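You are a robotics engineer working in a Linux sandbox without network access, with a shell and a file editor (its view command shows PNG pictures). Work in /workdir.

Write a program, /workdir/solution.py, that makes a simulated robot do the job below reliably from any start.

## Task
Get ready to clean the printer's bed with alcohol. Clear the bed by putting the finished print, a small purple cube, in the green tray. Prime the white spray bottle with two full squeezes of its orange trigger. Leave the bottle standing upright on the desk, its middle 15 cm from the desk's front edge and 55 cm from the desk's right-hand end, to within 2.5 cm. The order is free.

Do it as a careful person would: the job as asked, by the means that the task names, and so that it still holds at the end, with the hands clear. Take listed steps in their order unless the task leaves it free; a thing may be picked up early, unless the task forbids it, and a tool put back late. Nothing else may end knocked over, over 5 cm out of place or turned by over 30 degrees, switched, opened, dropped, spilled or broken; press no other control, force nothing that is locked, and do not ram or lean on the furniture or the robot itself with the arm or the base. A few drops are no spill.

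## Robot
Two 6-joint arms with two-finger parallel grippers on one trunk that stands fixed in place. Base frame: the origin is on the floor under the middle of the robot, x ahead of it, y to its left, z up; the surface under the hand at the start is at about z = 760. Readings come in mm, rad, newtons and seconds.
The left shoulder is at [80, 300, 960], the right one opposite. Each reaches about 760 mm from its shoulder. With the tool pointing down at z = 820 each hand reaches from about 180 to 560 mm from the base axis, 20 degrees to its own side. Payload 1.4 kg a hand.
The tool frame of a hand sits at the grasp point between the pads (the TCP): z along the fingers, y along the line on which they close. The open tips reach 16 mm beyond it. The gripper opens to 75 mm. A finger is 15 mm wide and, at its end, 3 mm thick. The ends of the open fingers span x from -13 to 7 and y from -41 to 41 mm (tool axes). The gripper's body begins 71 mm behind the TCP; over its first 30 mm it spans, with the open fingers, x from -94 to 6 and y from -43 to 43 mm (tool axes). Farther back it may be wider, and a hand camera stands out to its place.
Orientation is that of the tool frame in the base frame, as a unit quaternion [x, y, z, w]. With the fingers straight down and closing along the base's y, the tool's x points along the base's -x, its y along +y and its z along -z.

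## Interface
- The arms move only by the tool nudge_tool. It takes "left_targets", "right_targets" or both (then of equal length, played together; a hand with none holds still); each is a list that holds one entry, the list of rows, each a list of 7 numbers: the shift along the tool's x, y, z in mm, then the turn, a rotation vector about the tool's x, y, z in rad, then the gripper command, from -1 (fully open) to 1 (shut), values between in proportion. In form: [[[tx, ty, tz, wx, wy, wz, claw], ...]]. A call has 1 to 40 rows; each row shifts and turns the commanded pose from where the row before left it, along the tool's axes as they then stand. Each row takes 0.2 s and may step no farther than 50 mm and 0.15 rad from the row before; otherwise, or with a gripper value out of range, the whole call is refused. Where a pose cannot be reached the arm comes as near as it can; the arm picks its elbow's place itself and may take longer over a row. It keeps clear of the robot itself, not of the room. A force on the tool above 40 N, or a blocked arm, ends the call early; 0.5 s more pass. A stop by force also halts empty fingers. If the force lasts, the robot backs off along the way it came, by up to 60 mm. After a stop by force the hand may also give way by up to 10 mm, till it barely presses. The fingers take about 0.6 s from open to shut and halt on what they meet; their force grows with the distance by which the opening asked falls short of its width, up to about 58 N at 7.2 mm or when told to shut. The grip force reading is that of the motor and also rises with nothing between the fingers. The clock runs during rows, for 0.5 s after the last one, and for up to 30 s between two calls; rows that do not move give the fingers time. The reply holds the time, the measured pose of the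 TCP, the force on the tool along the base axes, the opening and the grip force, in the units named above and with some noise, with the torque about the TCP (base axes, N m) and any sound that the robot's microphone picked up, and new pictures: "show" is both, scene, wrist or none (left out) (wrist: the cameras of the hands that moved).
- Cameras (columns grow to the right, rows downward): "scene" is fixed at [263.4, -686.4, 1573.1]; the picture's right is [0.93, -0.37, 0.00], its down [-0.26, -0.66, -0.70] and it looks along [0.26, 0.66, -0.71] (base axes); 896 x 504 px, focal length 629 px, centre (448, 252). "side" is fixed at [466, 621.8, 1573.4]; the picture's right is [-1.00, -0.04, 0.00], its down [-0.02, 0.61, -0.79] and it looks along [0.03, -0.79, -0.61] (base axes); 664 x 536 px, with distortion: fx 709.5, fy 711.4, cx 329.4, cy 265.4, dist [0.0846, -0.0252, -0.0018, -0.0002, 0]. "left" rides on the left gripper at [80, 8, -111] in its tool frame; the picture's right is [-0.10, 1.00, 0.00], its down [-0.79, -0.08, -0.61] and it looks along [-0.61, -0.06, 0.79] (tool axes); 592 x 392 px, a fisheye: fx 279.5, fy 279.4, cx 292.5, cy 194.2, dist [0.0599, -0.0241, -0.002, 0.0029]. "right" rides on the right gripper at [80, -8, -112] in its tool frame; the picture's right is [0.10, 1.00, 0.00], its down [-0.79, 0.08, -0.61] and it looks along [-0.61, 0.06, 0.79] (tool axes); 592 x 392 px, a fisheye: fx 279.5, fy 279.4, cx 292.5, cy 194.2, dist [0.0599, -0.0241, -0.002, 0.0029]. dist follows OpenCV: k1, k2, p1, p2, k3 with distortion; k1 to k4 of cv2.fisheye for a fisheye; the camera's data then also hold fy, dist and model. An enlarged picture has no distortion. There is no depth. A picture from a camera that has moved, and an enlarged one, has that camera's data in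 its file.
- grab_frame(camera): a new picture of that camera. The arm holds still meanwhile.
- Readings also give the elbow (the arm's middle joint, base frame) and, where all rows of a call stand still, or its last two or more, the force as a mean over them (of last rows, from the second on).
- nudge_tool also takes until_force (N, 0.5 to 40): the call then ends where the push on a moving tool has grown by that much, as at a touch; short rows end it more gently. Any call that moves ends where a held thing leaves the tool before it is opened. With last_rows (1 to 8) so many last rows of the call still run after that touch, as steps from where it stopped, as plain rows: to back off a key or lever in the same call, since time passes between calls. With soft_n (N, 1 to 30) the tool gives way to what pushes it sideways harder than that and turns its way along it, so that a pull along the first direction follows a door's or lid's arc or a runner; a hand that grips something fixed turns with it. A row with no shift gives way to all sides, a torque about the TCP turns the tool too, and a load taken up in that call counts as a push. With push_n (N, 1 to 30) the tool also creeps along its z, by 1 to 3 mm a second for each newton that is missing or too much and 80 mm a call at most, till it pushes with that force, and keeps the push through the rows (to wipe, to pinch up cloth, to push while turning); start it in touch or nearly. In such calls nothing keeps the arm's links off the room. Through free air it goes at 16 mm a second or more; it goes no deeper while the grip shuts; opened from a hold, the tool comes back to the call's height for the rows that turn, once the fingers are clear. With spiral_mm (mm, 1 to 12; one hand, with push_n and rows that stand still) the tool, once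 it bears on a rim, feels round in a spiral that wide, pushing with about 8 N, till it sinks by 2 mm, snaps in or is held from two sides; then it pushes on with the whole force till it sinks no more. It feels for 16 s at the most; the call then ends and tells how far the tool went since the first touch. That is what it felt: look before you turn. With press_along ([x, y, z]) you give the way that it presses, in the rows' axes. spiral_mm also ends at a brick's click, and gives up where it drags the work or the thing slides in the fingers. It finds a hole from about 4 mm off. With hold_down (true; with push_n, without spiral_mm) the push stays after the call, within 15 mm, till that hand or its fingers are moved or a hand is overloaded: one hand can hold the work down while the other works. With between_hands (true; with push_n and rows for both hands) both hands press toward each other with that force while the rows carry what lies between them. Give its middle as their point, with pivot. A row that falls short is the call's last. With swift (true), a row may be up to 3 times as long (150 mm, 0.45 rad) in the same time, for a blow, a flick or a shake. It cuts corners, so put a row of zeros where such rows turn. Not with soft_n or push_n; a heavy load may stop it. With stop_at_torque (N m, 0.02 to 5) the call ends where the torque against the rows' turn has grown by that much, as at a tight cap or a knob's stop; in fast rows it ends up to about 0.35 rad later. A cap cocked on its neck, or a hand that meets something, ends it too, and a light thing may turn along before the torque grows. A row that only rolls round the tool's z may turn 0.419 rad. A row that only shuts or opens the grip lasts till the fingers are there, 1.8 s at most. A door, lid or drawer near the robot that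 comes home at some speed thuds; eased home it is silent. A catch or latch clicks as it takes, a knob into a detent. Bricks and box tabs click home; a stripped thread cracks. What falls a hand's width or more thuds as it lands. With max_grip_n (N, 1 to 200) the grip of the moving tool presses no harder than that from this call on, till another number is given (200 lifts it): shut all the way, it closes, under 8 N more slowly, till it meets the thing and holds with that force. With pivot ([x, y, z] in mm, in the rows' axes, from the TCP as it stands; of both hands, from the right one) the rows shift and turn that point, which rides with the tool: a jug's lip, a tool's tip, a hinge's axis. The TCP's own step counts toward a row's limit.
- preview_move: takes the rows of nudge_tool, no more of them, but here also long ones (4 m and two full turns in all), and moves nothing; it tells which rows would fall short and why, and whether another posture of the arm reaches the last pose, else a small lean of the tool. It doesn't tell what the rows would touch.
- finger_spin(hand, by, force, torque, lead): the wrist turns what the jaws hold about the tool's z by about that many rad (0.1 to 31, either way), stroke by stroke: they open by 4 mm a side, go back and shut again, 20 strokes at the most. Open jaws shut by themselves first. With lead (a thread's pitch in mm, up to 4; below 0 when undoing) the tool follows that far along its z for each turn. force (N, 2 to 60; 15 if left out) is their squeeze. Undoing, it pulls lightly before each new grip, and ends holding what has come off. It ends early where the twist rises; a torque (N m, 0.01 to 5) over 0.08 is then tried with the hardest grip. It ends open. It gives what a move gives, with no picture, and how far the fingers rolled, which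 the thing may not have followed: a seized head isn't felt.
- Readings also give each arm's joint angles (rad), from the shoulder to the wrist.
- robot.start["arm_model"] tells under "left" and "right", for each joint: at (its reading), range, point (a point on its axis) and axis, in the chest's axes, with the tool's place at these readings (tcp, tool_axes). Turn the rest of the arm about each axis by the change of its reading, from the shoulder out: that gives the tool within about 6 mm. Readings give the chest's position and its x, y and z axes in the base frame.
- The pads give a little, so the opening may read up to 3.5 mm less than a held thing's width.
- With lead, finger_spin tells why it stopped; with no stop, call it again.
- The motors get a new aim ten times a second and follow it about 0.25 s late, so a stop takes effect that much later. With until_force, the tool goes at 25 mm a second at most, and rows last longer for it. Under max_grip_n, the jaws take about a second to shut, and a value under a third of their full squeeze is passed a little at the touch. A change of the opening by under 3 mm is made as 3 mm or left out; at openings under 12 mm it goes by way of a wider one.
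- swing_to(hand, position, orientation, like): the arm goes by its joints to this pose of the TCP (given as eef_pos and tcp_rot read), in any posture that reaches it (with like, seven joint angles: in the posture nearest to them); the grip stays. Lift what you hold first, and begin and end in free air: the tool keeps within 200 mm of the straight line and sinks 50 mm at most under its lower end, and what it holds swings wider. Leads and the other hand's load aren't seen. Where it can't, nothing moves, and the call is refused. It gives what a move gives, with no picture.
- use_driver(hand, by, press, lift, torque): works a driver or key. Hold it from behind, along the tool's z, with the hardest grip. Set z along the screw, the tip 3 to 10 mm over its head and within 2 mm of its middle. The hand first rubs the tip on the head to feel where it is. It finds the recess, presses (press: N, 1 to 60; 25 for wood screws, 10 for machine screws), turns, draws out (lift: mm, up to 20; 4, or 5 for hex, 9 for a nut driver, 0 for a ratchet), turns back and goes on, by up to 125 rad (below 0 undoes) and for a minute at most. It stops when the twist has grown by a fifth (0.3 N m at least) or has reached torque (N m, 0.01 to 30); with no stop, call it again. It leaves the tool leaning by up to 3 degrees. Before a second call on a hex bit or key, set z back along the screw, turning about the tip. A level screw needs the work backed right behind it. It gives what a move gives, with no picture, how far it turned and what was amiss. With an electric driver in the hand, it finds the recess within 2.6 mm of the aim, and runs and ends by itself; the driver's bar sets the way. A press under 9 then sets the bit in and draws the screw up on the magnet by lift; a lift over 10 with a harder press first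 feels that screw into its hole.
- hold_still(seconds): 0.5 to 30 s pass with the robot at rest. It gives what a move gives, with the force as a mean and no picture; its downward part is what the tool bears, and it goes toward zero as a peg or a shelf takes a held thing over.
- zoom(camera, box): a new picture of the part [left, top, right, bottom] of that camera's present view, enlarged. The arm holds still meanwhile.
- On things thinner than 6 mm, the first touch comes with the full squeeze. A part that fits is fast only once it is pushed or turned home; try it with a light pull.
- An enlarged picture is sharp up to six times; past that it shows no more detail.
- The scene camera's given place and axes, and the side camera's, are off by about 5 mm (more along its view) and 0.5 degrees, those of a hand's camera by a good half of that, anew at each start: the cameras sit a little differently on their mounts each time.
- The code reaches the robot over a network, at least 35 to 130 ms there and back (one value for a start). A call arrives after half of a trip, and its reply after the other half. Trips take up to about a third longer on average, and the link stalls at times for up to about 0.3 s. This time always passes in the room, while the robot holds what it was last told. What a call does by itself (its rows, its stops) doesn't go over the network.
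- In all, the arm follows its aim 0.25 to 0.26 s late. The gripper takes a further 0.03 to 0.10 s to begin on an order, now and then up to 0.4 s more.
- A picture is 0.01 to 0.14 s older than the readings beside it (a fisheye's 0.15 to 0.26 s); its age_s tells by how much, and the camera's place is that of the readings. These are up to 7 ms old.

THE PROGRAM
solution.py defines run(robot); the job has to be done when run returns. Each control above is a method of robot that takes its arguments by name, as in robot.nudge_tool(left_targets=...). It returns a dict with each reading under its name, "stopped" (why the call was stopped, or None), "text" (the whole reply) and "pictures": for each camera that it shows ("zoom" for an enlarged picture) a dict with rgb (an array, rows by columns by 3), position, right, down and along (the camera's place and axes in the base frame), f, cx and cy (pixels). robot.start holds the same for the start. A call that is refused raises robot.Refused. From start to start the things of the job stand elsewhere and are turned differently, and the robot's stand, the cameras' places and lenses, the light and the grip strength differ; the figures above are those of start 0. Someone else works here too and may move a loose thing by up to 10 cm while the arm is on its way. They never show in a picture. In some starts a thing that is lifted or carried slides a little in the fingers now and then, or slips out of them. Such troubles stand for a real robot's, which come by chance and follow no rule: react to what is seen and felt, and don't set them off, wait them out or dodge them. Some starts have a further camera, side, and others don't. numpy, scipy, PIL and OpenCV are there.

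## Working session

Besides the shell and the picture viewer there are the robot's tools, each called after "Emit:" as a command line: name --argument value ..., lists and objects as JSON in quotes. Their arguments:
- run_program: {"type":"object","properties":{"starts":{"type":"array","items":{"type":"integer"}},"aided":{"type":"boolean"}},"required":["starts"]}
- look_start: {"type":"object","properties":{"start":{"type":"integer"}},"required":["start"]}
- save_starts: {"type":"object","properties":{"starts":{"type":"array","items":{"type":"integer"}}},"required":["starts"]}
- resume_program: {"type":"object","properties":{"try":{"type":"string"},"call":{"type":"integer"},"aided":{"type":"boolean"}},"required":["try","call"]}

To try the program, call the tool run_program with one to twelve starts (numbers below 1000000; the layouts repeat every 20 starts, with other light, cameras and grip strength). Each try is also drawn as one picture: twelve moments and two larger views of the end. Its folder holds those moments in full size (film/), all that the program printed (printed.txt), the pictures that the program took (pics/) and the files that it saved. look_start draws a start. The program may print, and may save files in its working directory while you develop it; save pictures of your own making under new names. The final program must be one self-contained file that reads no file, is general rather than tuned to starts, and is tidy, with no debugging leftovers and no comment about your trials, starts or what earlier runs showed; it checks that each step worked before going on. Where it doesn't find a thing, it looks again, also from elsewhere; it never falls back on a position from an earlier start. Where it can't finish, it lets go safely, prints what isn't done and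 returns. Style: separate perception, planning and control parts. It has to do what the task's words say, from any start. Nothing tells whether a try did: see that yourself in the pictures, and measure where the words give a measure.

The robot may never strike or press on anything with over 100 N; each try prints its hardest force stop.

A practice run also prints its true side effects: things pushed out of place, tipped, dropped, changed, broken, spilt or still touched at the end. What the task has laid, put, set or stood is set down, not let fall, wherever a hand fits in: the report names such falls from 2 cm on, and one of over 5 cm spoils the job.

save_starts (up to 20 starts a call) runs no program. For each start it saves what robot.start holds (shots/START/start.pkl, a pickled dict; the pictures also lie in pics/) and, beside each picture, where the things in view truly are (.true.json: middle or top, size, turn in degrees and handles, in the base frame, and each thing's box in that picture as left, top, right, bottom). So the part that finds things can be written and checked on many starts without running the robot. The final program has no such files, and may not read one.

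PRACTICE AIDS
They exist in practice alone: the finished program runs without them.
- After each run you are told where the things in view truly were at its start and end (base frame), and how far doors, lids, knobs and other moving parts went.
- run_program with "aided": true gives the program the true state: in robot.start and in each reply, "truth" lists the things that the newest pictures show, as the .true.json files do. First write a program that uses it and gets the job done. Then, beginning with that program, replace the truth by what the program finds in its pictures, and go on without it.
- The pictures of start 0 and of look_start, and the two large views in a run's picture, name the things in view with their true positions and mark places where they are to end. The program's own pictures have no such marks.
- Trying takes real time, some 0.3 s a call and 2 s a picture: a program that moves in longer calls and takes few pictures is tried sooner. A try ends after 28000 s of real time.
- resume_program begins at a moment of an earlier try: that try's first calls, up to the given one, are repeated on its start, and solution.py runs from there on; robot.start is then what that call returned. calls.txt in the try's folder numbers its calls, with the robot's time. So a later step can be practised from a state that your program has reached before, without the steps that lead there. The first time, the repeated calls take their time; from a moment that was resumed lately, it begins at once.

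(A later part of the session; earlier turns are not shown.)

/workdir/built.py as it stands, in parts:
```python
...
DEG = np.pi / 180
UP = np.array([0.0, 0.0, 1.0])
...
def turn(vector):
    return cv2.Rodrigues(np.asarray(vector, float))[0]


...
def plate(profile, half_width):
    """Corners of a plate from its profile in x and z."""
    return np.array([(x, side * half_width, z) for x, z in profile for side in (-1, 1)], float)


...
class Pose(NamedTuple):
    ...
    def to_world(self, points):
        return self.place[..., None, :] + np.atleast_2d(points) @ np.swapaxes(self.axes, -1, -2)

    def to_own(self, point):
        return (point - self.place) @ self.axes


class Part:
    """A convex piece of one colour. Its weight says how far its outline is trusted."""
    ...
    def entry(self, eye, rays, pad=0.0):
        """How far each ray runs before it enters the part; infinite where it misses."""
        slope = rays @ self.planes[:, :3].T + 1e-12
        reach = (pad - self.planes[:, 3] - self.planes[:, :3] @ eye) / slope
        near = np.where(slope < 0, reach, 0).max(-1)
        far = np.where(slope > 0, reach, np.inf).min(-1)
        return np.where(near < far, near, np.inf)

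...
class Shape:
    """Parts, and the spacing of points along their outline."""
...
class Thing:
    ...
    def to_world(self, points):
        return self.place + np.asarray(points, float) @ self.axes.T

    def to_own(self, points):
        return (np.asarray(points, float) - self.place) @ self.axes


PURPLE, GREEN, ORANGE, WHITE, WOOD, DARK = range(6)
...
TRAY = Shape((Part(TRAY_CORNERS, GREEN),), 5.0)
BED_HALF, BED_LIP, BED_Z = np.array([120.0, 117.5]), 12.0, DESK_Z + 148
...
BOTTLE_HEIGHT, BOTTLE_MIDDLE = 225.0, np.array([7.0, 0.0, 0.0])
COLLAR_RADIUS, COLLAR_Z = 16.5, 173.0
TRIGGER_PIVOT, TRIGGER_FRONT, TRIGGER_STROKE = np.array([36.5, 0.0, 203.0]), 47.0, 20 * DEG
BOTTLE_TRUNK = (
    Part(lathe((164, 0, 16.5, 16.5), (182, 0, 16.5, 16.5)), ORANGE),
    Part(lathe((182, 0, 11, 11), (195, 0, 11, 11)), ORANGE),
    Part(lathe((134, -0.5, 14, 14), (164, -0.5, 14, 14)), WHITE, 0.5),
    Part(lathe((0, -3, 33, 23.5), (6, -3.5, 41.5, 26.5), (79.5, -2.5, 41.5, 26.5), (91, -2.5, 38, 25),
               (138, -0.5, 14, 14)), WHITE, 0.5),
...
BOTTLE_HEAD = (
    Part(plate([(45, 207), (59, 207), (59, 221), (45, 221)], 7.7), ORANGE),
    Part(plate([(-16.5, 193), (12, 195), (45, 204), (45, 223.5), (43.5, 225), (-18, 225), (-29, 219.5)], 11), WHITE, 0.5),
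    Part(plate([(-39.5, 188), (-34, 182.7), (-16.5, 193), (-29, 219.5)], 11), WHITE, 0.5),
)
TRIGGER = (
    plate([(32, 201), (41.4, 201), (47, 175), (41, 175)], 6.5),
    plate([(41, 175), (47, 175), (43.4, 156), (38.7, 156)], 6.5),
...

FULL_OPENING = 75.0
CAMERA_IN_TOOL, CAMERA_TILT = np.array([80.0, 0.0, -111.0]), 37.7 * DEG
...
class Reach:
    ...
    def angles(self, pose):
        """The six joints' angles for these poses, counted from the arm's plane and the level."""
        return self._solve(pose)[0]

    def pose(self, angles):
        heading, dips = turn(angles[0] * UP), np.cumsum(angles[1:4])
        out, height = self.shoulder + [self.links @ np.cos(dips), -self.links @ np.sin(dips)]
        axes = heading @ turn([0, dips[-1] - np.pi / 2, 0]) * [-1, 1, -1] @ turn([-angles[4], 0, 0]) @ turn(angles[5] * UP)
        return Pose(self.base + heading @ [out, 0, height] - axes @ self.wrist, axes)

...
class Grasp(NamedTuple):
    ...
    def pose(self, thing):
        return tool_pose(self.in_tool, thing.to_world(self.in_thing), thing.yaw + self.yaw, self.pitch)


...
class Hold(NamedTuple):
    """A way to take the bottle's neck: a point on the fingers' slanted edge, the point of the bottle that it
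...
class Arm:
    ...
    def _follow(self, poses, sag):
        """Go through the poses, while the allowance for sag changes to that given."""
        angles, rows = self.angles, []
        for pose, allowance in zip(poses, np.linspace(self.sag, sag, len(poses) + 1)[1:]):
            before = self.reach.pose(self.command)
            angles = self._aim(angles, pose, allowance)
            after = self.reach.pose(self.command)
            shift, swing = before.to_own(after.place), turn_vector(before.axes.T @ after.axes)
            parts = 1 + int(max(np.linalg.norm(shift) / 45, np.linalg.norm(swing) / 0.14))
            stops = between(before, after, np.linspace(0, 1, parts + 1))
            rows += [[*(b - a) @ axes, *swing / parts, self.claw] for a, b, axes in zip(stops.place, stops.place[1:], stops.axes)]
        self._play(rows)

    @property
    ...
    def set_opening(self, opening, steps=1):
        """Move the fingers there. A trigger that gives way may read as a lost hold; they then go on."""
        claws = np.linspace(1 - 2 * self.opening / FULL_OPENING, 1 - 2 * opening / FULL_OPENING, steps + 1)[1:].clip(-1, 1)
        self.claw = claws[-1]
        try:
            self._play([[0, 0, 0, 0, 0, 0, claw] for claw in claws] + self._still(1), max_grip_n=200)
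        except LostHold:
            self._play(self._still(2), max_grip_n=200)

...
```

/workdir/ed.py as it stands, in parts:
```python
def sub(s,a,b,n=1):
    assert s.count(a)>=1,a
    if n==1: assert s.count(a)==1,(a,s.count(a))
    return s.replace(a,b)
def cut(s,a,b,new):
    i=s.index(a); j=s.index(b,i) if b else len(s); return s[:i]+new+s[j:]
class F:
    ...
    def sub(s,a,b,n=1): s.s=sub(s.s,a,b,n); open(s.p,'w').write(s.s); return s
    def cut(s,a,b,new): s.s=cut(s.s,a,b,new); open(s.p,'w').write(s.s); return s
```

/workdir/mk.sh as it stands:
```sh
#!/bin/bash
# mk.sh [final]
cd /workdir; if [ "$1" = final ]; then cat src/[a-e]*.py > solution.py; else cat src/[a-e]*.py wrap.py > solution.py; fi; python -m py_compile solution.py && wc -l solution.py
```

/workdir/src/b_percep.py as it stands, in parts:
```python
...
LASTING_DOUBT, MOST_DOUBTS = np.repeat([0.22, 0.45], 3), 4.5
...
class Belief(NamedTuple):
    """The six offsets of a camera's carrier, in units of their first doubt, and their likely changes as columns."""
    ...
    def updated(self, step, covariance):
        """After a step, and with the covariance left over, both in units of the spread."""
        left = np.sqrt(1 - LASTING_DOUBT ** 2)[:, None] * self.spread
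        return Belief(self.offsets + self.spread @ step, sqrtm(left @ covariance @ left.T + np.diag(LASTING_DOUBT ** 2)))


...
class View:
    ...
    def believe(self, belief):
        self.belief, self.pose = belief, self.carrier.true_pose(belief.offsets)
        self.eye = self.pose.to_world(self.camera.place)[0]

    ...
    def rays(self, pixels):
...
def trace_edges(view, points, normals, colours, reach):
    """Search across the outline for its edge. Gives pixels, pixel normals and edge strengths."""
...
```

```bash
cd /workdir && cat src/b_percep.py | tail -n +291
```

```text
def find_mount(view):
    """How far a hand's camera sits from its given place, in the tool's frame, by its fingers' edges."""
    eye, points, normals = view.camera.place, [], []
    for side in (-1, 1):
        for outward, edge in zip((-side, side), FINGER_EDGES):
            corners = (np.array(edge) + [0, view.carrier.opening / 2, 0]) * [1, side, 1]
            for start, end in zip(corners, corners[1:]):
                normal = unit(np.cross(end - start, start - eye))
                points += list(np.linspace(start, end, 7))
                normals += [view.pose.axes @ normal * np.sign(normal[1]) * outward] * 7

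    def residuals(trial):
        return ((view.project(view.pose.to_world(points - trial)) - targets) * across).sum(1)

    mount = np.zeros(3)
    for reach in 16, 10, 5, 3:
        targets, across, strength = trace_edges(view, view.pose.to_world(points - mount), np.array(normals), DARK, reach)
        weights = edge_weights(strength)
        mount, _ = solve_robustly(residuals, mount, np.zeros(3), np.full(3, 4.0), weights, reach / 5)
    hits = (weights * (np.abs(residuals(mount)) < 1.2)).reshape(4, -1).mean(1)
    return mount if hits.min() > 0.4 else None


def find_bottle(view):
    """The upright bottle, searched from its orange collar."""
    trunk, seeds = Shape(BOTTLE_TRUNK, 5.0), []
    for pixel, size in colour_peaks(view, ORANGE, 80):
        spots = spots_on_ray(view, pixel, DESK_Z + COLLAR_Z, 90 * 1.04 ** np.arange(80))
        spots = np.array([s for s in spots if 4 < 2 * COLLAR_RADIUS * view.scale(s) / size < 24])
        if len(spots):
            feet = (spots[:, None] - grid([0], [0], COLLAR_Z + np.array([-4, 2, 8]))).reshape(-1, 3)
            facing = np.arctan2(*(feet[0] - view.eye)[1::-1])
            guesses = [(Thing(trunk, feet[len(feet) // 2], facing + yaw), feet) for yaw in (0, np.pi / 2)]
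            seeds.append(best_guess(view, guesses, 5.0))
    guesses = []
    for seed, _ in sorted(seeds, key=lambda seed: -seed[1])[:3]:
        ray = seed.place + COLLAR_Z * UP - view.eye
        moves = grid((-0.08, -0.04, 0, 0.04, 0.08), (-4, 0, 4), (-4, 0, 4))
        feet = seed.place + moves @ np.array([ray, unit(np.cross(ray, UP)), UP])
        turned = [(Thing(replace(BOTTLE, spacing=4.0), seed.place, yaw), feet) for yaw in np.arange(0, 360, 20) * DEG]
        guesses.append(replace(best_guess(view, turned, 3.0)[0], shape=BOTTLE))
    return best_fit(view, guesses, 8.0, 0.5)


def find_cube(view, levels=(BED_Z, DESK_Z)):
    """The purple cube, on the bed or down on the desk."""
    _, _, stats, middles = cv2.connectedComponentsWithStats((view.maps[PURPLE] > 0.95).astype(np.uint8))
    guesses = []
    for index in 1 + np.argsort(-stats[1:, cv2.CC_STAT_AREA])[:15]:
        area, (wide, high) = stats[index, cv2.CC_STAT_AREA], stats[index, 2:4]
        if area < 20 or area < 0.25 * wide * high:
            continue
        ray = view.rays(middles[index])
        ranges = 100 * view.scale(view.eye + 100 * ray) * 1.2 * CUBE_SIZE / np.sqrt(area) * 1.05 ** np.arange(-10, 6)
        for level in levels:
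            spots = spots_on_ray(view, middles[index], level + CUBE_SIZE / 2, ranges)
            if len(spots):
                moves = grid((-3, 0, 3), (-3, 0, 3)) @ np.array([unit(np.cross(ray, UP)), UP])
                feet = (spots[:, None] + moves).reshape(-1, 3) - CUBE_SIZE / 2 * UP
                turned = [(Thing(CUBE, feet[len(feet) // 2], yaw, level), feet) for yaw in np.arange(0, 90, 15) * DEG]
                guesses.append(best_guess(view, turned, 2.5))
    guesses = [thing for thing, score in sorted(guesses, key=lambda guess: -guess[1])[:3] if score > 0.4]
    return best_fit(view, guesses, 4.0, 0.55)


def find_tray(view):
    """The green tray. Turned by a quarter it may fit as well, but leaves some of the green outside."""
    pixels = 3.0 * np.argwhere(view.maps[GREEN, ::3, ::3] > 0.7)[:, ::-1]
    spots = view.on_level(pixels, DESK_Z + TRAY_RIM / 2)
    near = (spots[:, 0] > 200) & (spots[:, 0] < 900) & (np.abs(spots[:, 1]) < 700)
    if near.sum() < 40:
        return None

    def covered(tray):
        return np.isfinite(TRAY.parts[0].entry(tray.to_own(view.eye), view.rays(pixels[near]) @ tray.axes, pad=5)).mean()

    middle = np.r_[np.median(spots[near, :2], axis=0), DESK_Z]
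    steps = np.arange(-84, 85, 12)
    rough = [(Thing(TRAY, middle, yaw), middle + grid(steps, steps, [0])) for yaw in np.arange(0, 180, 8) * DEG]
    guess, _ = best_guess(view, rough, 9.0)
    return best_fit(view, [guess, replace(guess, yaw=guess.yaw + np.pi / 2)], 22.0, 0.5, covered)


def map_tray(view, tray):
    """Distance to the nearest part in the tray, on a 1 mm grid in the tray's frame."""
    own = grid(*(np.arange(-half, half + 1) for half in TRAY_HALF), [TRAY_FLOOR])
    shape = (2 * TRAY_HALF + 1).astype(int)
    rgb = view.rgb_at(view.project(tray.to_world(own)).reshape(*shape, 2))
    rgb = cv2.GaussianBlur(rgb, (0, 0), 1.0)
    eye = tray.to_own(view.eye)
    at_rim = own + (eye - own) * (TRAY_RIM - TRAY_FLOOR) / (eye[2] - TRAY_FLOOR)

    def inside(points, margin):
        return (np.abs(points[:, :2]) < TRAY_HALF - margin).all(1).reshape(shape)

    foreign = (likeness(rgb)[GREEN] < 0.5) & inside(own, TRAY_WALL + 2)
    rough = np.hypot(*np.gradient(np.log(rgb[..., 1] + 10))) > 0.06
    rough &= inside(own, TRAY_WALL + 6) & inside(at_rim, TRAY_WALL + 6)
    taken = ndimage.binary_opening(foreign | rough, np.ones((2, 2)))
    taken |= ndimage.binary_fill_holes(ndimage.binary_closing(taken, iterations=4))
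    return ndimage.distance_transform_edt(~taken)


def shows_cube_in(view, tray):
    """Whether the tray holds a purple patch of about the size of the cube's top."""
    xs, ys = (np.arange(TRAY_WALL - half, half - TRAY_WALL) for half in TRAY_HALF)
    spots = tray.to_world(grid(xs, ys, [TRAY_FLOOR + CUBE_SIZE]))
    purple = (view.colour_at(view.project(spots), PURPLE) > 0.95) & view.shows(spots)
    return ndimage.binary_opening(purple.reshape(len(xs), len(ys)), np.ones((5, 5))).sum() > 0.3 * CUBE_SIZE ** 2


def line_sums(steps):
    """The sums of a map along lines, by their row at the middle column and their slope."""
    columns = np.arange(steps.shape[1]) - steps.shape[1] // 2
    rows = np.arange(steps.shape[0])[:, None, None] + np.rint(EDGE_SLOPES[:, None] * columns).astype(int)
    return steps[np.clip(rows, 0, len(steps) - 1), np.arange(steps.shape[1])].sum(-1)


def strongest_line(sums):
    row, slope = np.unravel_index(sums.argmax(), sums.shape)
    return row, EDGE_SLOPES[slope]


def find_desk(view, tray):
    """The desk's front right corner, which lies beyond the tray.

    Its front face ends above the darker floor, but may be lighter or darker than its top.
    """
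    xs, ys = np.arange(180, 800, 2.0), np.arange(-850, 150, 2.0)
    spots, size = grid(xs, ys, [DESK_Z]), (len(xs), len(ys))

    def steps(points, axis):
        rgb, shown = view.rgb_at(view.project(points).reshape(*size, 2)), view.shows(points).reshape(size)
        r, g, b = np.moveaxis(np.log(cv2.GaussianBlur(rgb, (0, 0), 0.7) + 10), -1, 0)
        wood = shown & (r - g > 0.04) & (r - b > 0.2)
        rise = np.roll(r + g, -2, axis) - np.roll(r + g, 2, axis)
        crest = np.abs(rise) > 0.7 * ndimage.maximum_filter1d(np.abs(rise), 7, axis)
        return np.clip(rise, -0.1, 0.5) * crest * np.roll(wood, -2, axis) * np.roll(shown, 3, axis)

    upper, lower = (line_sums(steps(spots - depth * UP, 0)) for depth in (0, DESK_THICKNESS))
    row, slope = strongest_line(0.8 * np.abs(upper) + lower)
    front = xs[row] + slope * (ys - ys[len(ys) // 2])
    on_desk = (xs[:, None] > front) & (xs[:, None] < front + 300) & (ys < min(-200, tray.place[1] - TRAY_HALF.min()))
    column, lean = strongest_line(line_sums((steps(spots, 1) * on_desk).T))
    right = ys[column] + lean * (front[column] - xs[len(xs) // 2])
    return Thing(DESK, np.array([np.interp(right, ys, front), right, DESK_Z]), -slope)


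def find_bed(view, cube):
    """The printer's bed, from the foremost strip of its width that has the colour round the cube."""
    steps = np.arange(-240, 241, 2.0)
    square, offsets = (len(steps), len(steps)), grid(steps, steps, [0])
    spots = cube.place * [1, 1, 0] + BED_Z * UP + offsets
    rgb = cv2.GaussianBlur(view.rgb_at(view.project(spots).reshape(*square, 2)), (0, 0), 0.7)
    shade = np.log(rgb + 10).reshape(-1, 3)
    behind_cube = CUBE.parts[0].entry(cube.to_own(view.eye), unit(spots - view.eye) @ cube.axes, pad=4)
    shown = view.shows(spots) & np.isinf(behind_cube)
    usual = np.median(shade[shown & (np.linalg.norm(offsets, axis=1) < 35)], axis=0)
    odd = shown & ((shade - usual).max(1) > 0.45)
    depth = 40
    seen, amiss = (ndimage.uniform_filter(mask.reshape(square).astype(float), (depth // 2, int(BED_HALF[1]) - 2)).ravel()
                   for mask in (shown, odd))
    possible = (seen > 0.4) & (offsets[:, 0] < depth / 2) & (np.abs(offsets[:, 1]) < BED_HALF[1])
    cost = np.where(possible, amiss / (seen + 1e-9) + 3e-4 * offsets[:, 0], np.inf)
    return Thing(BED, spots[cost.argmin()] + [BED_HALF[0] - depth / 2 - BED_LIP, 0, 0], 0.0, BED_Z)


def seek(view, finder):
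    """Run the finder. While the thing fits badly and the hand is much in doubt, begin from other likely offsets.

    The tray alone shows the hand's tilt so well that it may overrule what was believed of it.
    """
    before, thing = view.belief, finder(view)
    belief, good = view.belief, 0.8
    if finder is find_tray:
        before, good = Belief(), 0.93
    for angle in np.arange(6) * 60 * DEG if np.linalg.norm(before.spread[:2]) > 0.8 else ():
        if thing and thing.match > good:
            break
        view.believe(before._replace(offsets=before.offsets + 1.7 * before.spread[:, :2] @ (np.sin(angle), np.cos(angle))))
        other = finder(view)
        if other and other.match > max(0.7, thing.match + 0.02 if thing else 0):
            thing, belief = other, view.belief
    view.believe(belief)
    return thing


def track(view, thing):
    """The thing near its last known place, seen from a hand that has come a good way since.

    Where it fits badly there, its finder may do better. The cube has to fit very well, above all
    in a coarse picture, since its front face alone makes a fair fit.
    """
    before, good = view.belief, (0.97 if view.fisheye else 0.9) if thing.shape is CUBE else 0.75
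    near = best_fit(view, [thing], 3 * thing.shape.spacing + 2, 0.5)
    if near and near.match > good:
        return near
    fitted = view.belief
    view.believe(before)
    anew = {CUBE: find_cube, TRAY: find_tray, BOTTLE: find_bottle}[thing.shape](view)
    if anew and (not near or anew.match > near.match + 0.03):
        return anew
    view.believe(fitted)
    return near


def refit(view, thing):
    """The thing close to its last place, seen from a hand that has moved little since."""
    return best_fit(view, [thing], 6.0, 0.5)


def refit_between_fingers(view, bottle):
    """The bottle from so near that little of it shows. A squeeze may have made it creep toward its nozzle."""
    return best_fit(view, [replace(bottle, place=bottle.to_world([creep, 0, 0])) for creep in (0, 7)], 6.0, 0.42)


def survey(view, last_bottle):
    """The tray and, as far as they show, the desk's corner and the bottle, under their names.

    The tray and the desk's edges fix the camera; the small, far bottle must not sway it.
    """
    alone = seek(view, find_tray)
    if not alone or alone.match < 0.75:
        return {}
    belief, tray = view.belief, alone
    for reach in 6.0, 4.0:
        tray, desk = fit(view, [tray, find_desk(view, tray)], reach)
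    if tray.match < 0.75 or desk.match < 0.6:
        view.believe(belief)
        return {"tray": alone}
    belief = view.belief
    view.believe(belief._replace(spread=0.01 * belief.spread))
    bottle = track(view, last_bottle) if last_bottle else find_bottle(view)
    view.believe(belief)
    return {"tray": tray, "desk": desk} | ({"bottle": bottle} if bottle and bottle.match > 0.6 else {})
```

```bash
cd /workdir && cat src/c_plan.py; cat ed.py
```

```text
# =============================================================================
# Planning: reach, clearance, paths, vantage points and grasps
# =============================================================================

def tool_pose(point, at, yaw, pitch):
    """The poses that put a point of the tool at a place, pointing along yaw and dipping by pitch."""
    angles = np.stack(np.broadcast_arrays(yaw, pitch - np.pi / 2), -1)
    axes = Rotation.from_euler("ZY", angles).as_matrix() * [-1, 1, -1]
    return Pose(at - axes @ point, axes)


def between(start, end, shares):
    swing = turn_vector(start.axes.T @ end.axes)
    shares = np.asarray(shares, float)[:, None]
    return Pose(start.place + shares * (end.place - start.place),
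                start.axes @ Rotation.from_rotvec(shares * swing).as_matrix())


def distance(start, end, radius=200.0):
    """How far apart two poses are: the shift, or the turn's sweep at that radius if it is more."""
    return max(np.linalg.norm(end.place - start.place), radius * np.linalg.norm(turn_vector(start.axes.T @ end.axes)))


def turn_from(before, after):
    """The least turn between two measurements of a thing. The cube and the tray look the same from several sides."""
    return wrap(after.yaw - before.yaw, {CUBE: np.pi / 2, TRAY: np.pi}.get(before.shape, 2 * np.pi))


def change(before, after):
    """How far apart two measurements of a thing are: the shift, or the sweep of its turn."""
    radius = {CUBE: 50, TRAY: 130}.get(before.shape, 100)
    return max(np.linalg.norm(after.place - before.place), radius * abs(turn_from(before, after)))


def hops(*points):
    """Poses a short step apart along straight lines through these."""
    for start, end in zip(points, points[1:]):
        count = 1 + int(np.linalg.norm(end.place - start.place) / 16)
        yield from map(Pose, *between(start, end, np.arange(1, count + 1) / count))


class Reach:
    """An arm's geometry, from the robot's own model of its joints."""

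    def __init__(self, model, chest):
        self.base, shoulder, _, elbow, bend, swivel, roll = np.array(model["point"]) + chest
        tool = Pose(np.array(model["tcp"]) + chest, np.array(model["tool_axes"]).T)
        wrist = roll + tool.axes[:, 2] * ((swivel - roll) @ tool.axes[:, 2])
        self.wrist = tool.to_own(wrist)
        self.shoulder = np.array([np.linalg.norm((shoulder - self.base)[:2]), (shoulder - self.base)[2]])
        self.links = np.linalg.norm(np.diff([shoulder, elbow, bend, wrist], axis=0), axis=1)
        joints = [0, 1, 3, 4, 5, 6]
        self.limits = np.array(model["range"])[joints] + (self.angles(tool) - np.array(model["at"])[joints])[:, None]

    def _solve(self, pose):
        upper, fore, hand = self.links
        wrist = pose.to_world(self.wrist)[..., 0, :] - self.base
        out = unit(wrist * [1, 1, 0])
        side, along = np.cross(UP, out), pose.axes[..., 2]
        aslant = (along * side).sum(-1)
        pointing = unit(along - aslant[..., None] * side)
        span = wrist - hand * pointing - self.shoulder[0] * out - self.shoulder[1] * UP
        length = np.linalg.norm(span, axis=-1)

        def dip(vector):
            return np.arctan2(-vector[..., 2], (vector * out).sum(-1))

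        def corner(a, b, opposite):
            return np.arccos(np.clip((a ** 2 + b ** 2 - opposite ** 2) / (2 * a * b), -1, 1))

        shoulder, elbow = dip(span) - corner(upper, length, fore), np.pi - corner(upper, fore, length)
        hinge = (np.cross(side, pointing)[..., None] * pose.axes).sum(-2)
        angles = [np.arctan2(out[..., 1], out[..., 0]), shoulder, elbow, wrap(dip(pointing) - shoulder - elbow),
                  np.arcsin(aslant), np.arctan2(-hinge[..., 1], hinge[..., 0])]
        return np.stack(angles, -1), upper + fore - length

    def angles(self, pose):
        """The six joints' angles for these poses, counted from the arm's plane and the level."""
        return self._solve(pose)[0]

    def pose(self, angles):
        heading, dips = turn(angles[0] * UP), np.cumsum(angles[1:4])
        out, height = self.shoulder + [self.links @ np.cos(dips), -self.links @ np.sin(dips)]
        axes = heading @ turn([0, dips[-1] - np.pi / 2, 0]) * [-1, 1, -1] @ turn([-angles[4], 0, 0]) @ turn(angles[5] * UP)
        return Pose(self.base + heading @ [out, 0, height] - axes @ self.wrist, axes)

    def margin(self, pose, offsets):
        """How far within reach the poses are, in mm, truly and as the joints read with these offsets.

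        A joint's room counts by its sweep at the hand.
        """
        angles, spare = self._solve(pose)
        read = angles - offsets
        room = np.minimum(np.minimum(angles, read) - self.limits[:, 0], self.limits[:, 1] - np.maximum(angles, read))
        read_spare = self.links[:2].sum() * read[..., 2] * np.abs(read[..., 2]) / 8
        return np.minimum(np.minimum(spare, read_spare), 150 * room.min(-1))

    def modes(self, pose):
        """As columns, the joints' steps that turn the tool about each axis, and shift it along each."""
        steps = 1e-4 * np.eye(6)
        moved = Pose(pose.place + steps[:, 3:], Rotation.from_rotvec(steps[:, :3]).as_matrix() @ pose.axes)
        return (self.angles(moved) - self.angles(pose)).T / 1e-4

    def levers(self, angles):
        """How fast the TCP rises with each joint, in m per rad."""
        return np.array([self.pose(angles + 1e-3 * step).place[2] for step in np.eye(6)]) - self.pose(angles).place[2]

    def covers(self, point):
        """Whether the point is near enough for the hand to get to it, pointing level."""
        return np.linalg.norm((point - self.base)[:2]) < self.shoulder[0] + self.links.sum() + np.linalg.norm(self.wrist) + 30

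    def bearing(self, point):
        return float(np.arctan2(*(point - self.base)[1::-1]))


def box_distance(points, low, high):
    beyond = np.maximum(np.array(low) - points, points - np.array(high))
    return np.linalg.norm(np.maximum(beyond, 0), axis=-1) + np.minimum(beyond.max(-1), 0)


@dataclass
class World:
    """What is known of the workplace so far."""
    desk: Thing | None = None
    bed: Thing | None = None
    tray: Thing | None = None
    tray_room: np.ndarray | None = None
    bottle: Thing | None = None
    cube: Thing | None = None

    def note(self, **things):
        """Take in new measurements, with their frames turned least, since maps and grasps ride on these."""
        for name, thing in things.items():
            known = getattr(self, name)
            setattr(self, name, replace(thing, yaw=known.yaw + turn_from(known, thing)) if known else thing)

    @property
    def goal(self):
        return self.desk.to_world([GOAL_FROM_FRONT, GOAL_FROM_RIGHT, 0])

    def way_to_goal(self, bottle):
        return (self.goal - bottle.to_world(BOTTLE_MIDDLE)) * [1, 1, 0]

    def tray_distance(self, points):
        """Distance to the tray's walls and to what lies in it."""
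        own = self.tray.to_own(points)
        outside = box_distance(own[..., :2], -TRAY_HALF, TRAY_HALF)
        walls = np.maximum(np.abs(outside + TRAY_WALL / 2) - TRAY_WALL / 2, own[..., 2] - TRAY_RIM)
        room = np.maximum(outside, 0)
        if self.tray_room is not None:
            cells = np.rint(np.clip(own[..., :2], -TRAY_HALF, TRAY_HALF) + TRAY_HALF).astype(int)
            room = np.hypot(room, self.tray_room[cells[..., 0], cells[..., 1]])
        return np.minimum(walls, np.maximum(room, own[..., 2] - TRAY_PARTS_TOP))

    def distance(self, points):
        """Distance from points to the nearest known obstacle."""
        found = [points[..., 2] - DESK_Z]
        if self.desk:
            found = [box_distance(self.desk.to_own(points), (0, 0, -DESK_Z), (900, 1900, 0))]
        for thing, boxes in (self.bed, PRINTER_BOXES), (self.bottle, BOTTLE_BOXES):
            if thing:
                found += [box_distance(thing.to_own(points), *box) for box in boxes]
        if self.tray:
            found.append(self.tray_distance(points))
        return np.min(found, axis=0)

    def clearance(self, pose, opening, floor=None):
        """The hand's distance from all obstacles at these poses; its fingers may come down to a floor."""
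        fingers, rest = hand_spheres(opening)
        fingers = np.vstack([fingers, [*CUBE_IN_TOOL, 0.7 * CUBE_SIZE]])
        middles = pose.to_world(fingers[:, :3])
        if floor is not None:
            middles[..., 2] = np.maximum(middles[..., 2], floor + fingers[:, 3] + AMPLE_CLEARANCE)
        middles = np.concatenate([middles, pose.to_world(rest[:, :3])], -2)
        return (self.distance(middles) - np.r_[fingers[:, 3], rest[:, 3]]).min(-1)


PRINTER_BOXES = (((-122, -118, -55), (120, 118, 0)), ((-45, -150, -150), (300, 160, -35)), ((60, -260, 0), (300, 220, 500)),
                 ((0, -260, 170), (300, 220, 500)))
BOTTLE_BOXES = (((-45, -27, 0), (39, 27, 110)), ((-40, -17, 0), (59, 17, BOTTLE_HEIGHT)))
AMPLE_CLEARANCE, AMPLE_MARGIN = 18.0, 22.0
CUBE_IN_TOOL, CUBE_HOVER, RELEASE_OPENING = np.array([3.0, 0.0, 9.5]), 48.0, 32.0


def shortfall(values, ample):
    """A cost that is nil for ample values, one at half of that, and steep below."""
    return (2 * np.maximum(ample - values, 0) / ample) ** 3


def plan_path(world, arm, end):
    """Way points from the arm's pose to the end: straight, or by the best single detour."""
    start = arm.pose

    def cost(points):
        total = 0.0
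        for a, b in zip([start] + points, points):
            poses = between(a, b, np.linspace(0, 1, 3 + int(distance(a, b) / 15)))
            risk = shortfall(world.clearance(poses, arm.opening), 35.0) + shortfall(arm.margin(poses), 10.0)
            total += distance(a, b) * (1 + 5 * risk.mean())
        return total

    paths = [[end]]
    if cost([end]) > 1.05 * distance(start, end):
        stops = between(start, end, (0, 0.5, 1))
        paths += [[Pose(place + shift, axes), end] for place in stops.place for axes in stops.axes
                  for shift in grid((0, -70, -140), [0], (-60, 0, 60, 130))]
    return min(paths, key=cost)


def rest_pose(world, arm):
    """High over the desk's front edge, where the right hand sees the corner, the tray and the goal."""
    if arm.side == "left":
        return tool_pose(np.zeros(3), np.array([330.0, 270.0, 1060.0]), 0.0, 50 * DEG)
    camera = world.desk.place + [-150, 320, 340] if world.desk else arm.reach.base + [115, 110, 160]
    return tool_pose(CAMERA_IN_TOOL, camera, 0.0, 72 * DEG)


def search_spots(arm):
    """Places to look at, spread over the arm's side of the desk."""
    spots = np.array([(560, 150), (720, 200), (680, 0), (450, 80), (450, 330), (620, 400)])
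    return np.c_[spots * [1, np.sign(arm.reach.base[1])], np.full(len(spots), DESK_Z + 60)]


def best_view(thing):
    """The point to look at, and the range and slope from which the thing is measured best."""
    if thing.shape is TRAY:
        return thing.place, 400, 65 * DEG
    if thing.shape is CUBE:
        return (thing.place - [55, 0, 0], 240, 40 * DEG) if thing.level == BED_Z else (thing.place, 260, 55 * DEG)
    return thing.place + 130 * UP, 330, 25 * DEG


def plan_vantage(world, arm, target, span, slope):
    """A pose whose camera sees the target beside the fingertips, from about that range and slope."""
    ranges, slopes, swerves = grid(span * np.array([0.8, 1, 1.25, 1.6]), np.arange(10, 80, 5) * DEG, (0, -0.3, 0.3)).T
    yaws = arm.reach.bearing(target) + swerves
    rays = np.c_[np.cos(slopes) * np.cos(yaws), np.cos(slopes) * np.sin(yaws), -np.sin(slopes)]
    poses = tool_pose(CAMERA_IN_TOOL, target - ranges[:, None] * rays, yaws, slopes + CAMERA_TILT - 17 * DEG)
    cost = (3 * np.abs(np.log(ranges / span)) + 3 * np.abs(slopes - slope) + 2 * np.abs(swerves)
            + shortfall(arm.margin(poses), AMPLE_MARGIN) + shortfall(world.clearance(poses, arm.opening), 60.0))
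    return Pose(poses.place[cost.argmin()], poses.axes[cost.argmin()])


class Grasp(NamedTuple):
    """A point of the tool, the point of a thing that it is to meet, the tool's yaw from the thing's, and its pitch."""
    in_tool: np.ndarray
    in_thing: np.ndarray
    yaw: float
    pitch: float

    def pose(self, thing):
        return tool_pose(self.in_tool, thing.to_world(self.in_thing), thing.yaw + self.yaw, self.pitch)


def hovering(pose, height=CUBE_HOVER):
    """The pose raised by that much, and drawn back the more the flatter the fingers point."""
    return pose.moved(height * (UP - 0.5 * pose.axes[..., 2] * [1, 1, 0]))


def hover_height(pose, floor):
    """How high to hover. A flat hand's camera hangs below the fingers, and has to look down on the floor all the same."""
    return np.maximum(CUBE_HOVER, floor + CUBE_HOVER - 4 - pose.to_world(CAMERA_IN_TOOL)[..., 0, 2:])


def descent_cost(world, arm, poses, opening, floor):
    """The cost of coming down to these poses from a hover."""
    stages = [hovering(poses, height) for height in np.linspace(0, hover_height(poses, floor), 4)]
    clearance = np.min([world.clearance(stage, opening, floor) for stage in stages], axis=0)
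    margin = np.minimum(arm.margin(stages[0]), arm.margin(stages[-1]))
    return shortfall(clearance, AMPLE_CLEARANCE) + shortfall(margin, AMPLE_MARGIN)


def plan_cube_grasp(world, arm, cube, failed):
    """A grasp across two faces of the cube, as steep as the reach allows, and unlike those that have failed."""
    middle = CUBE_SIZE / 2 * UP
    swerves, pitches = grid(np.arange(-60, 61, 4) * DEG, np.arange(10, 91, 2.5) * DEG).T
    yaws = arm.reach.bearing(cube.place) + swerves
    poses = tool_pose(CUBE_IN_TOOL, cube.to_world(middle), yaws, pitches)
    cost = (descent_cost(world, arm, poses, FULL_OPENING, cube.level) + 1.5 * np.abs(pitches - 75 * DEG)
            + (wrap(yaws - cube.yaw, np.pi / 2) / (25 * DEG)) ** 2 + 0.3 * np.abs(swerves))
    if cost.min() > 12:
        raise Setback("no grasp reaches the cube")
    for grasp in failed:
        cost += 0.6 * np.exp(-(np.hypot(wrap(yaws - cube.yaw - grasp.yaw) / 2, pitches - grasp.pitch) / (6 * DEG)) ** 2)
    return Grasp(CUBE_IN_TOOL, middle, yaws[cost.argmin()] - cube.yaw, pitches[cost.argmin()])


def plan_cube_drop(world, arm, held):
    """Where and how to set the cube down on the tray's free floor, tilted as little as can be."""
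    spots = grid(*(np.arange(22 - half, half - 21, 6) for half in TRAY_HALF), [TRAY_FLOOR + CUBE_SIZE / 2 + 3])
    room = world.tray_distance(world.tray.to_world(spots))
    if room.max() < CUBE_SIZE / 2:
        raise Setback("the tray shows no room for the cube")
    spots, room = spots[room > 0.4 * room.max()], room[room > 0.4 * room.max()]
    best = (np.inf, None)
    for swerve, pitch in grid(np.arange(-45, 46, 15) * DEG, np.arange(40, 91, 7) * DEG):
        yaw = arm.reach.bearing(world.tray.place) + swerve
        poses = tool_pose(CUBE_IN_TOOL, world.tray.to_world(spots), yaw, pitch)
        cost = (descent_cost(world, arm, poses, RELEASE_OPENING, DESK_Z + TRAY_FLOOR) - room / 30
                + ((pitch - held.pitch) / (30 * DEG)) ** 2 + 0.3 * abs(swerve))
        if cost.min() < best[0]:
            best = (cost.min(), Grasp(CUBE_IN_TOOL, spots[cost.argmin()], yaw - world.tray.yaw, pitch))
    return best[1]


class Hold(NamedTuple):
    """A way to take the bottle's neck: a point on the fingers' slanted edge, the point of the bottle that it
    is to meet, the opening with which the fingers get there, and the turns from square, the best one first."""
    in_tool: np.ndarray
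    in_thing: np.ndarray
    opening: float
    swerves: np.ndarray


# To carry, the fingers pass inside the trigger and take the collar, low and deep: what comes to rest on
# their slanted edges runs off over the tips. To squeeze, they have to cover the trigger's knee, since
# their edge would wedge its lower part aside, yet stay under the head; the finger on the trigger's side
# reaches a little deeper, so that the bottle can't turn out of them.
CARRY = Hold(np.array([-24.5, 0.0, -6.0]), np.array([0.0, 0.0, 171.0]), 49.0, np.array([0, -4, 4, -8, 8, -12, 12]) * DEG)
SQUEEZE = Hold(np.array([-21.0, 0.0, -2.0]), np.array([(TRIGGER_FRONT - COLLAR_RADIUS) / 2, 0.0, 173.5]), FULL_OPENING,
               np.array([3, 1, 6, 9]) * DEG)
BOTTLE_STAND_OFFS = (90.0, 52.0, 25.0)


def backed_off(pose, length):
    """The pose drawn back level, against the way that the fingers point."""
    return pose.moved(-length * unit(pose.axes[..., 2] * [1, 1, 0]))


def stand_offs(arm, pose):
    """How far short of the grasp the hand halts to look; the farthest halt only where it can be reached."""
    return BOTTLE_STAND_OFFS[int(arm.margin(backed_off(pose, BOTTLE_STAND_OFFS[0])) < 8):]


def plan_neck_grasp(world, arm, hold, places):
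    """A grasp from the side, closing along the nozzle, that serves with the bottle at each of these places."""
    sides, swerves, pitches = grid((-1, 1), hold.swerves, np.arange(0, 31, 2) * DEG).T
    grasps = Grasp(hold.in_tool, hold.in_thing, sides * (90 * DEG + swerves), pitches)
    cost = 2 * np.abs(pitches - 4 * DEG) + 4 * np.abs(swerves - hold.swerves[0])
    for place in places:
        poses = grasps.pose(replace(world.bottle, place=place))
        for stage in poses, backed_off(poses, BOTTLE_STAND_OFFS[1]):
            cost += shortfall(arm.margin(stage), 12.0)
            cost += shortfall(replace(world, bottle=None).clearance(stage, FULL_OPENING), AMPLE_CLEARANCE)
    if cost.min() > 20:
        raise Setback("no grasp reaches the bottle")
    return grasps._replace(yaw=grasps.yaw[cost.argmin()], pitch=pitches[cost.argmin()])


def carry_height(world, end):
    """How high to lift the bottle on its way: just off the desk, or over the tray."""
    feet = np.linspace(world.bottle.place, end, 20) + 10 * UP
    over_tray = world.tray and replace(world, tray_room=None).tray_distance(feet).min() < 50
    return 12.0 + (TRAY_PARTS_TOP if over_tray else 0.0)


def sub(s,a,b,n=1):
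    assert s.count(a)>=1,a
    if n==1: assert s.count(a)==1,(a,s.count(a))
    return s.replace(a,b)
def cut(s,a,b,new):
    i=s.index(a); j=s.index(b,i) if b else len(s); return s[:i]+new+s[j:]
class F:
    def __init__(s,k): import glob; s.p=glob.glob(f'/workdir/src/{k}*.py')[0]; s.s=open(s.p).read()
    def sub(s,a,b,n=1): s.s=sub(s.s,a,b,n); open(s.p,'w').write(s.s); return s
    def cut(s,a,b,new): s.s=cut(s.s,a,b,new); open(s.p,'w').write(s.s); return s
```

```bash
cd /workdir && cp -r src src_old8 && awk 'length>120 {print FILENAME":"FNR": "$0}' src/*.py && python - <<'E'
from ed import F
a=F('a')
a.sub("TRIGGER_PIVOT, TRIGGER_FRONT, TRIGGER_STROKE = np.array([36.5, 0.0, 203.0]), 47.0, 20 * DEG\n","")
a.sub("COLLAR_RADIUS, COLLAR_Z = 16.5, 173.0","COLLAR_RADIUS, COLLAR_Z, TRIGGER_FRONT = 16.5, 173.0, 47.0")
a.cut("TRIGGER = (\n","FULL_OPENING =",'''BOTTLE_TRIGGER = (
    Part(plate([(32, 201), (41.4, 201), (47, 175), (41, 175)], 6.5), ORANGE),
    Part(plate([(41, 175), (47, 175), (43.4, 156), (38.7, 156)], 6.5), ORANGE),
)
BOTTLE = Shape(BOTTLE_TRUNK + BOTTLE_HEAD + BOTTLE_TRIGGER, 2.5)

''')
a.sub("    Part(plate([(-16.5, 193), (12, 195), (45, 204), (45, 223.5), (43.5, 225), (-18, 225), (-29, 219.5)], 11), WHITE, 0.5),\n",
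      "    Part(plate([(-16.5, 193), (12, 195), (45, 204), (45, 223.5), (43.5, 225), (-18, 225), (-29, 219.5)], 11),\n         WHITE, 0.5),\n")
b=F('b')
b.sub("        return Belief(self.offsets + self.spread @ step, sqrtm(left @ covariance @ left.T + np.diag(LASTING_DOUBT ** 2)))\n",
      "        spread = sqrtm(left @ covariance @ left.T + np.diag(LASTING_DOUBT ** 2))\n        return Belief(self.offsets + self.spread @ step, spread)\n")
b.sub("""        targets, across, strength = trace_edges(view, view.pose.to_world(points - mount), np.array(normals), DARK, reach)
""","""        edges = view.pose.to_world(points - mount)
        targets, across, strength = trace_edges(view, edges, np.array(normals), DARK, reach)
""")
b.sub("""        return np.isfinite(TRAY.parts[0].entry(tray.to_own(view.eye), view.rays(pixels[near]) @ tray.axes, pad=5)).mean()
""","""        rays = view.rays(pixels[near]) @ tray.axes
        return np.isfinite(TRAY.parts[0].entry(tray.to_own(view.eye), rays, pad=5)).mean()
""")
b.sub("""    seen, amiss = (ndimage.uniform_filter(mask.reshape(square).astype(float), (depth // 2, int(BED_HALF[1]) - 2)).ravel()
                   for mask in (shown, odd))
""","""    strip = (depth // 2, int(BED_HALF[1]) - 2)
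    seen, amiss = (ndimage.uniform_filter(mask.reshape(square).astype(float), strip).ravel() for mask in (shown, odd))
""")
b.sub("""        view.believe(before._replace(offsets=before.offsets + 1.7 * before.spread[:, :2] @ (np.sin(angle), np.cos(angle))))
""","""        tilt = 1.7 * before.spread[:, :2] @ (np.sin(angle), np.cos(angle))
        view.believe(before._replace(offsets=before.offsets + tilt))
""")
b.sub("trial","guess",n=2)
c=F('c')
c.sub("""        axes = heading @ turn([0, dips[-1] - np.pi / 2, 0]) * [-1, 1, -1] @ turn([-angles[4], 0, 0]) @ turn(angles[5] * UP)
""","""        in_plane = heading @ turn([0, dips[-1] - np.pi / 2, 0]) * [-1, 1, -1]
        axes = in_plane @ turn([-angles[4], 0, 0]) @ turn(angles[5] * UP)
""")
c.sub("""        return np.linalg.norm((point - self.base)[:2]) < self.shoulder[0] + self.links.sum() + np.linalg.norm(self.wrist) + 30
""","""        stretched = self.shoulder[0] + self.links.sum() + np.linalg.norm(self.wrist)
        return np.linalg.norm((point - self.base)[:2]) < stretched + 30
""")
c.sub("""PRINTER_BOXES = (((-122, -118, -55), (120, 118, 0)), ((-45, -150, -150), (300, 160, -35)), ((60, -260, 0), (300, 220, 500)),
                 ((0, -260, 170), (300, 220, 500)))
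""","""PRINTER_BOXES = (((-122, -118, -55), (120, 118, 0)), ((-45, -150, -150), (300, 160, -35)),
                 ((60, -260, 0), (300, 220, 500)), ((0, -260, 170), (300, 220, 500)))
""")
c.sub('''    """How high to hover. A flat hand's camera hangs below the fingers, and has to look down on the floor all the same."""''',
      '''    """How high to hover. A flat hand's camera hangs below the fingers, yet has to look down on the floor."""''')
c.sub("""CARRY = Hold(np.array([-24.5, 0.0, -6.0]), np.array([0.0, 0.0, 171.0]), 49.0, np.array([0, -4, 4, -8, 8, -12, 12]) * DEG)
""","""CARRY = Hold(np.array([-24.5, 0.0, -6.0]), np.array([0.0, 0.0, 171.0]), 49.0,
             np.array([0, -4, 4, -8, 8, -12, 12]) * DEG)
""")
d=F('d')
d.sub("""            rows += [[*(b - a) @ axes, *swing / parts, self.claw] for a, b, axes in zip(stops.place, stops.place[1:], stops.axes)]
""","""            rows += [[*(b - a) @ axes, *swing / parts, self.claw]
                     for a, b, axes in zip(stops.place, stops.place[1:], stops.axes)]
""")
d.sub("""        claws = np.linspace(1 - 2 * self.opening / FULL_OPENING, 1 - 2 * opening / FULL_OPENING, steps + 1)[1:].clip(-1, 1)
""","""        claws = (1 - 2 * np.linspace(self.opening, opening, steps + 1)[1:] / FULL_OPENING).clip(-1, 1)
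""")
E
./mk.sh final; awk 'length>120 {print FILENAME":"FNR": "$0}' src/*.py; grep -n "guess" src/b_percep.py | head -20; python -c "import solution; print(len(solution.BOTTLE.parts))"; grep -n "trigger_parts\|TRIGGER_" wrap.py dev.py
```

```text
src/a_head.py:220:     Part(plate([(-16.5, 193), (12, 195), (45, 204), (45, 223.5), (43.5, 225), (-18, 225), (-29, 219.5)], 11), WHITE, 0.5),
src/b_percep.py:21:         return Belief(self.offsets + self.spread @ step, sqrtm(left @ covariance @ left.T + np.diag(LASTING_DOUBT ** 2)))
src/b_percep.py:309:         targets, across, strength = trace_edges(view, view.pose.to_world(points - mount), np.array(normals), DARK, reach)
src/b_percep.py:367:         return np.isfinite(TRAY.parts[0].entry(tray.to_own(view.eye), view.rays(pixels[near]) @ tray.axes, pad=5)).mean()
src/b_percep.py:453:     seen, amiss = (ndimage.uniform_filter(mask.reshape(square).astype(float), (depth // 2, int(BED_HALF[1]) - 2)).ravel()
src/b_percep.py:472:         view.believe(before._replace(offsets=before.offsets + 1.7 * before.spread[:, :2] @ (np.sin(angle), np.cos(angle))))
src/c_plan.py:84:         axes = heading @ turn([0, dips[-1] - np.pi / 2, 0]) * [-1, 1, -1] @ turn([-angles[4], 0, 0]) @ turn(angles[5] * UP)
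src/c_plan.py:110:         return np.linalg.norm((point - self.base)[:2]) < self.shoulder[0] + self.links.sum() + np.linalg.norm(self.wrist) + 30
src/c_plan.py:178: PRINTER_BOXES = (((-122, -118, -55), (120, 118, 0)), ((-45, -150, -150), (300, 160, -35)), ((60, -260, 0), (300, 220, 500)),
src/c_plan.py:261:     """How high to hover. A flat hand's camera hangs below the fingers, and has to look down on the floor all the same."""
src/c_plan.py:319: CARRY = Hold(np.array([-24.5, 0.0, -6.0]), np.array([0.0, 0.0, 171.0]), 49.0, np.array([0, -4, 4, -8, 8, -12, 12]) * DEG)
src/d_control.py:102:             rows += [[*(b - a) @ axes, *swing / parts, self.claw] for a, b, axes in zip(stops.place, stops.place[1:], stops.axes)]
src/d_control.py:173:         claws = np.linspace(1 - 2 * self.opening / FULL_OPENING, 1 - 2 * opening / FULL_OPENING, steps + 1)[1:].clip(-1, 1)
1676 solution.py
217:    def posed(guess):
218:        return [replace(t, place=v[:3], yaw=v[3]) for t, v in zip(things, guess[6:].reshape(-1, 4))]
220:    def residuals(guess):
221:        world = np.vstack([t.to_world(own) for t, own in zip(posed(guess), samples)])
222:        pose = view.carrier.true_pose(belief.offsets + belief.spread @ guess[:6])
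246:def best_guess(view, guesses, gap):
249:    for thing, places in guesses:
257:    """Fit each guess by itself and keep the best that is good enough, with its belief. Its merit scales its match."""
305:    def residuals(guess):
306:        return ((view.project(view.pose.to_world(points - guess)) - targets) * across).sum(1)
327:            guesses = [(Thing(trunk, feet[len(feet) // 2], facing + yaw), feet) for yaw in (0, np.pi / 2)]
328:            seeds.append(best_guess(view, guesses, 5.0))
329:    guesses = []
335:        guesses.append(replace(best_guess(view, turned, 3.0)[0], shape=BOTTLE))
336:    return best_fit(view, guesses, 8.0, 0.5)
342:    guesses = []
355:                guesses.append(best_guess(view, turned, 2.5))
356:    guesses = [thing for thing, score in sorted(guesses, key=lambda guess: -guess[1])[:3] if score > 0.4]
357:    return best_fit(view, guesses, 4.0, 0.55)
375:    guess, _ = best_guess(view, rough, 9.0)
9
```

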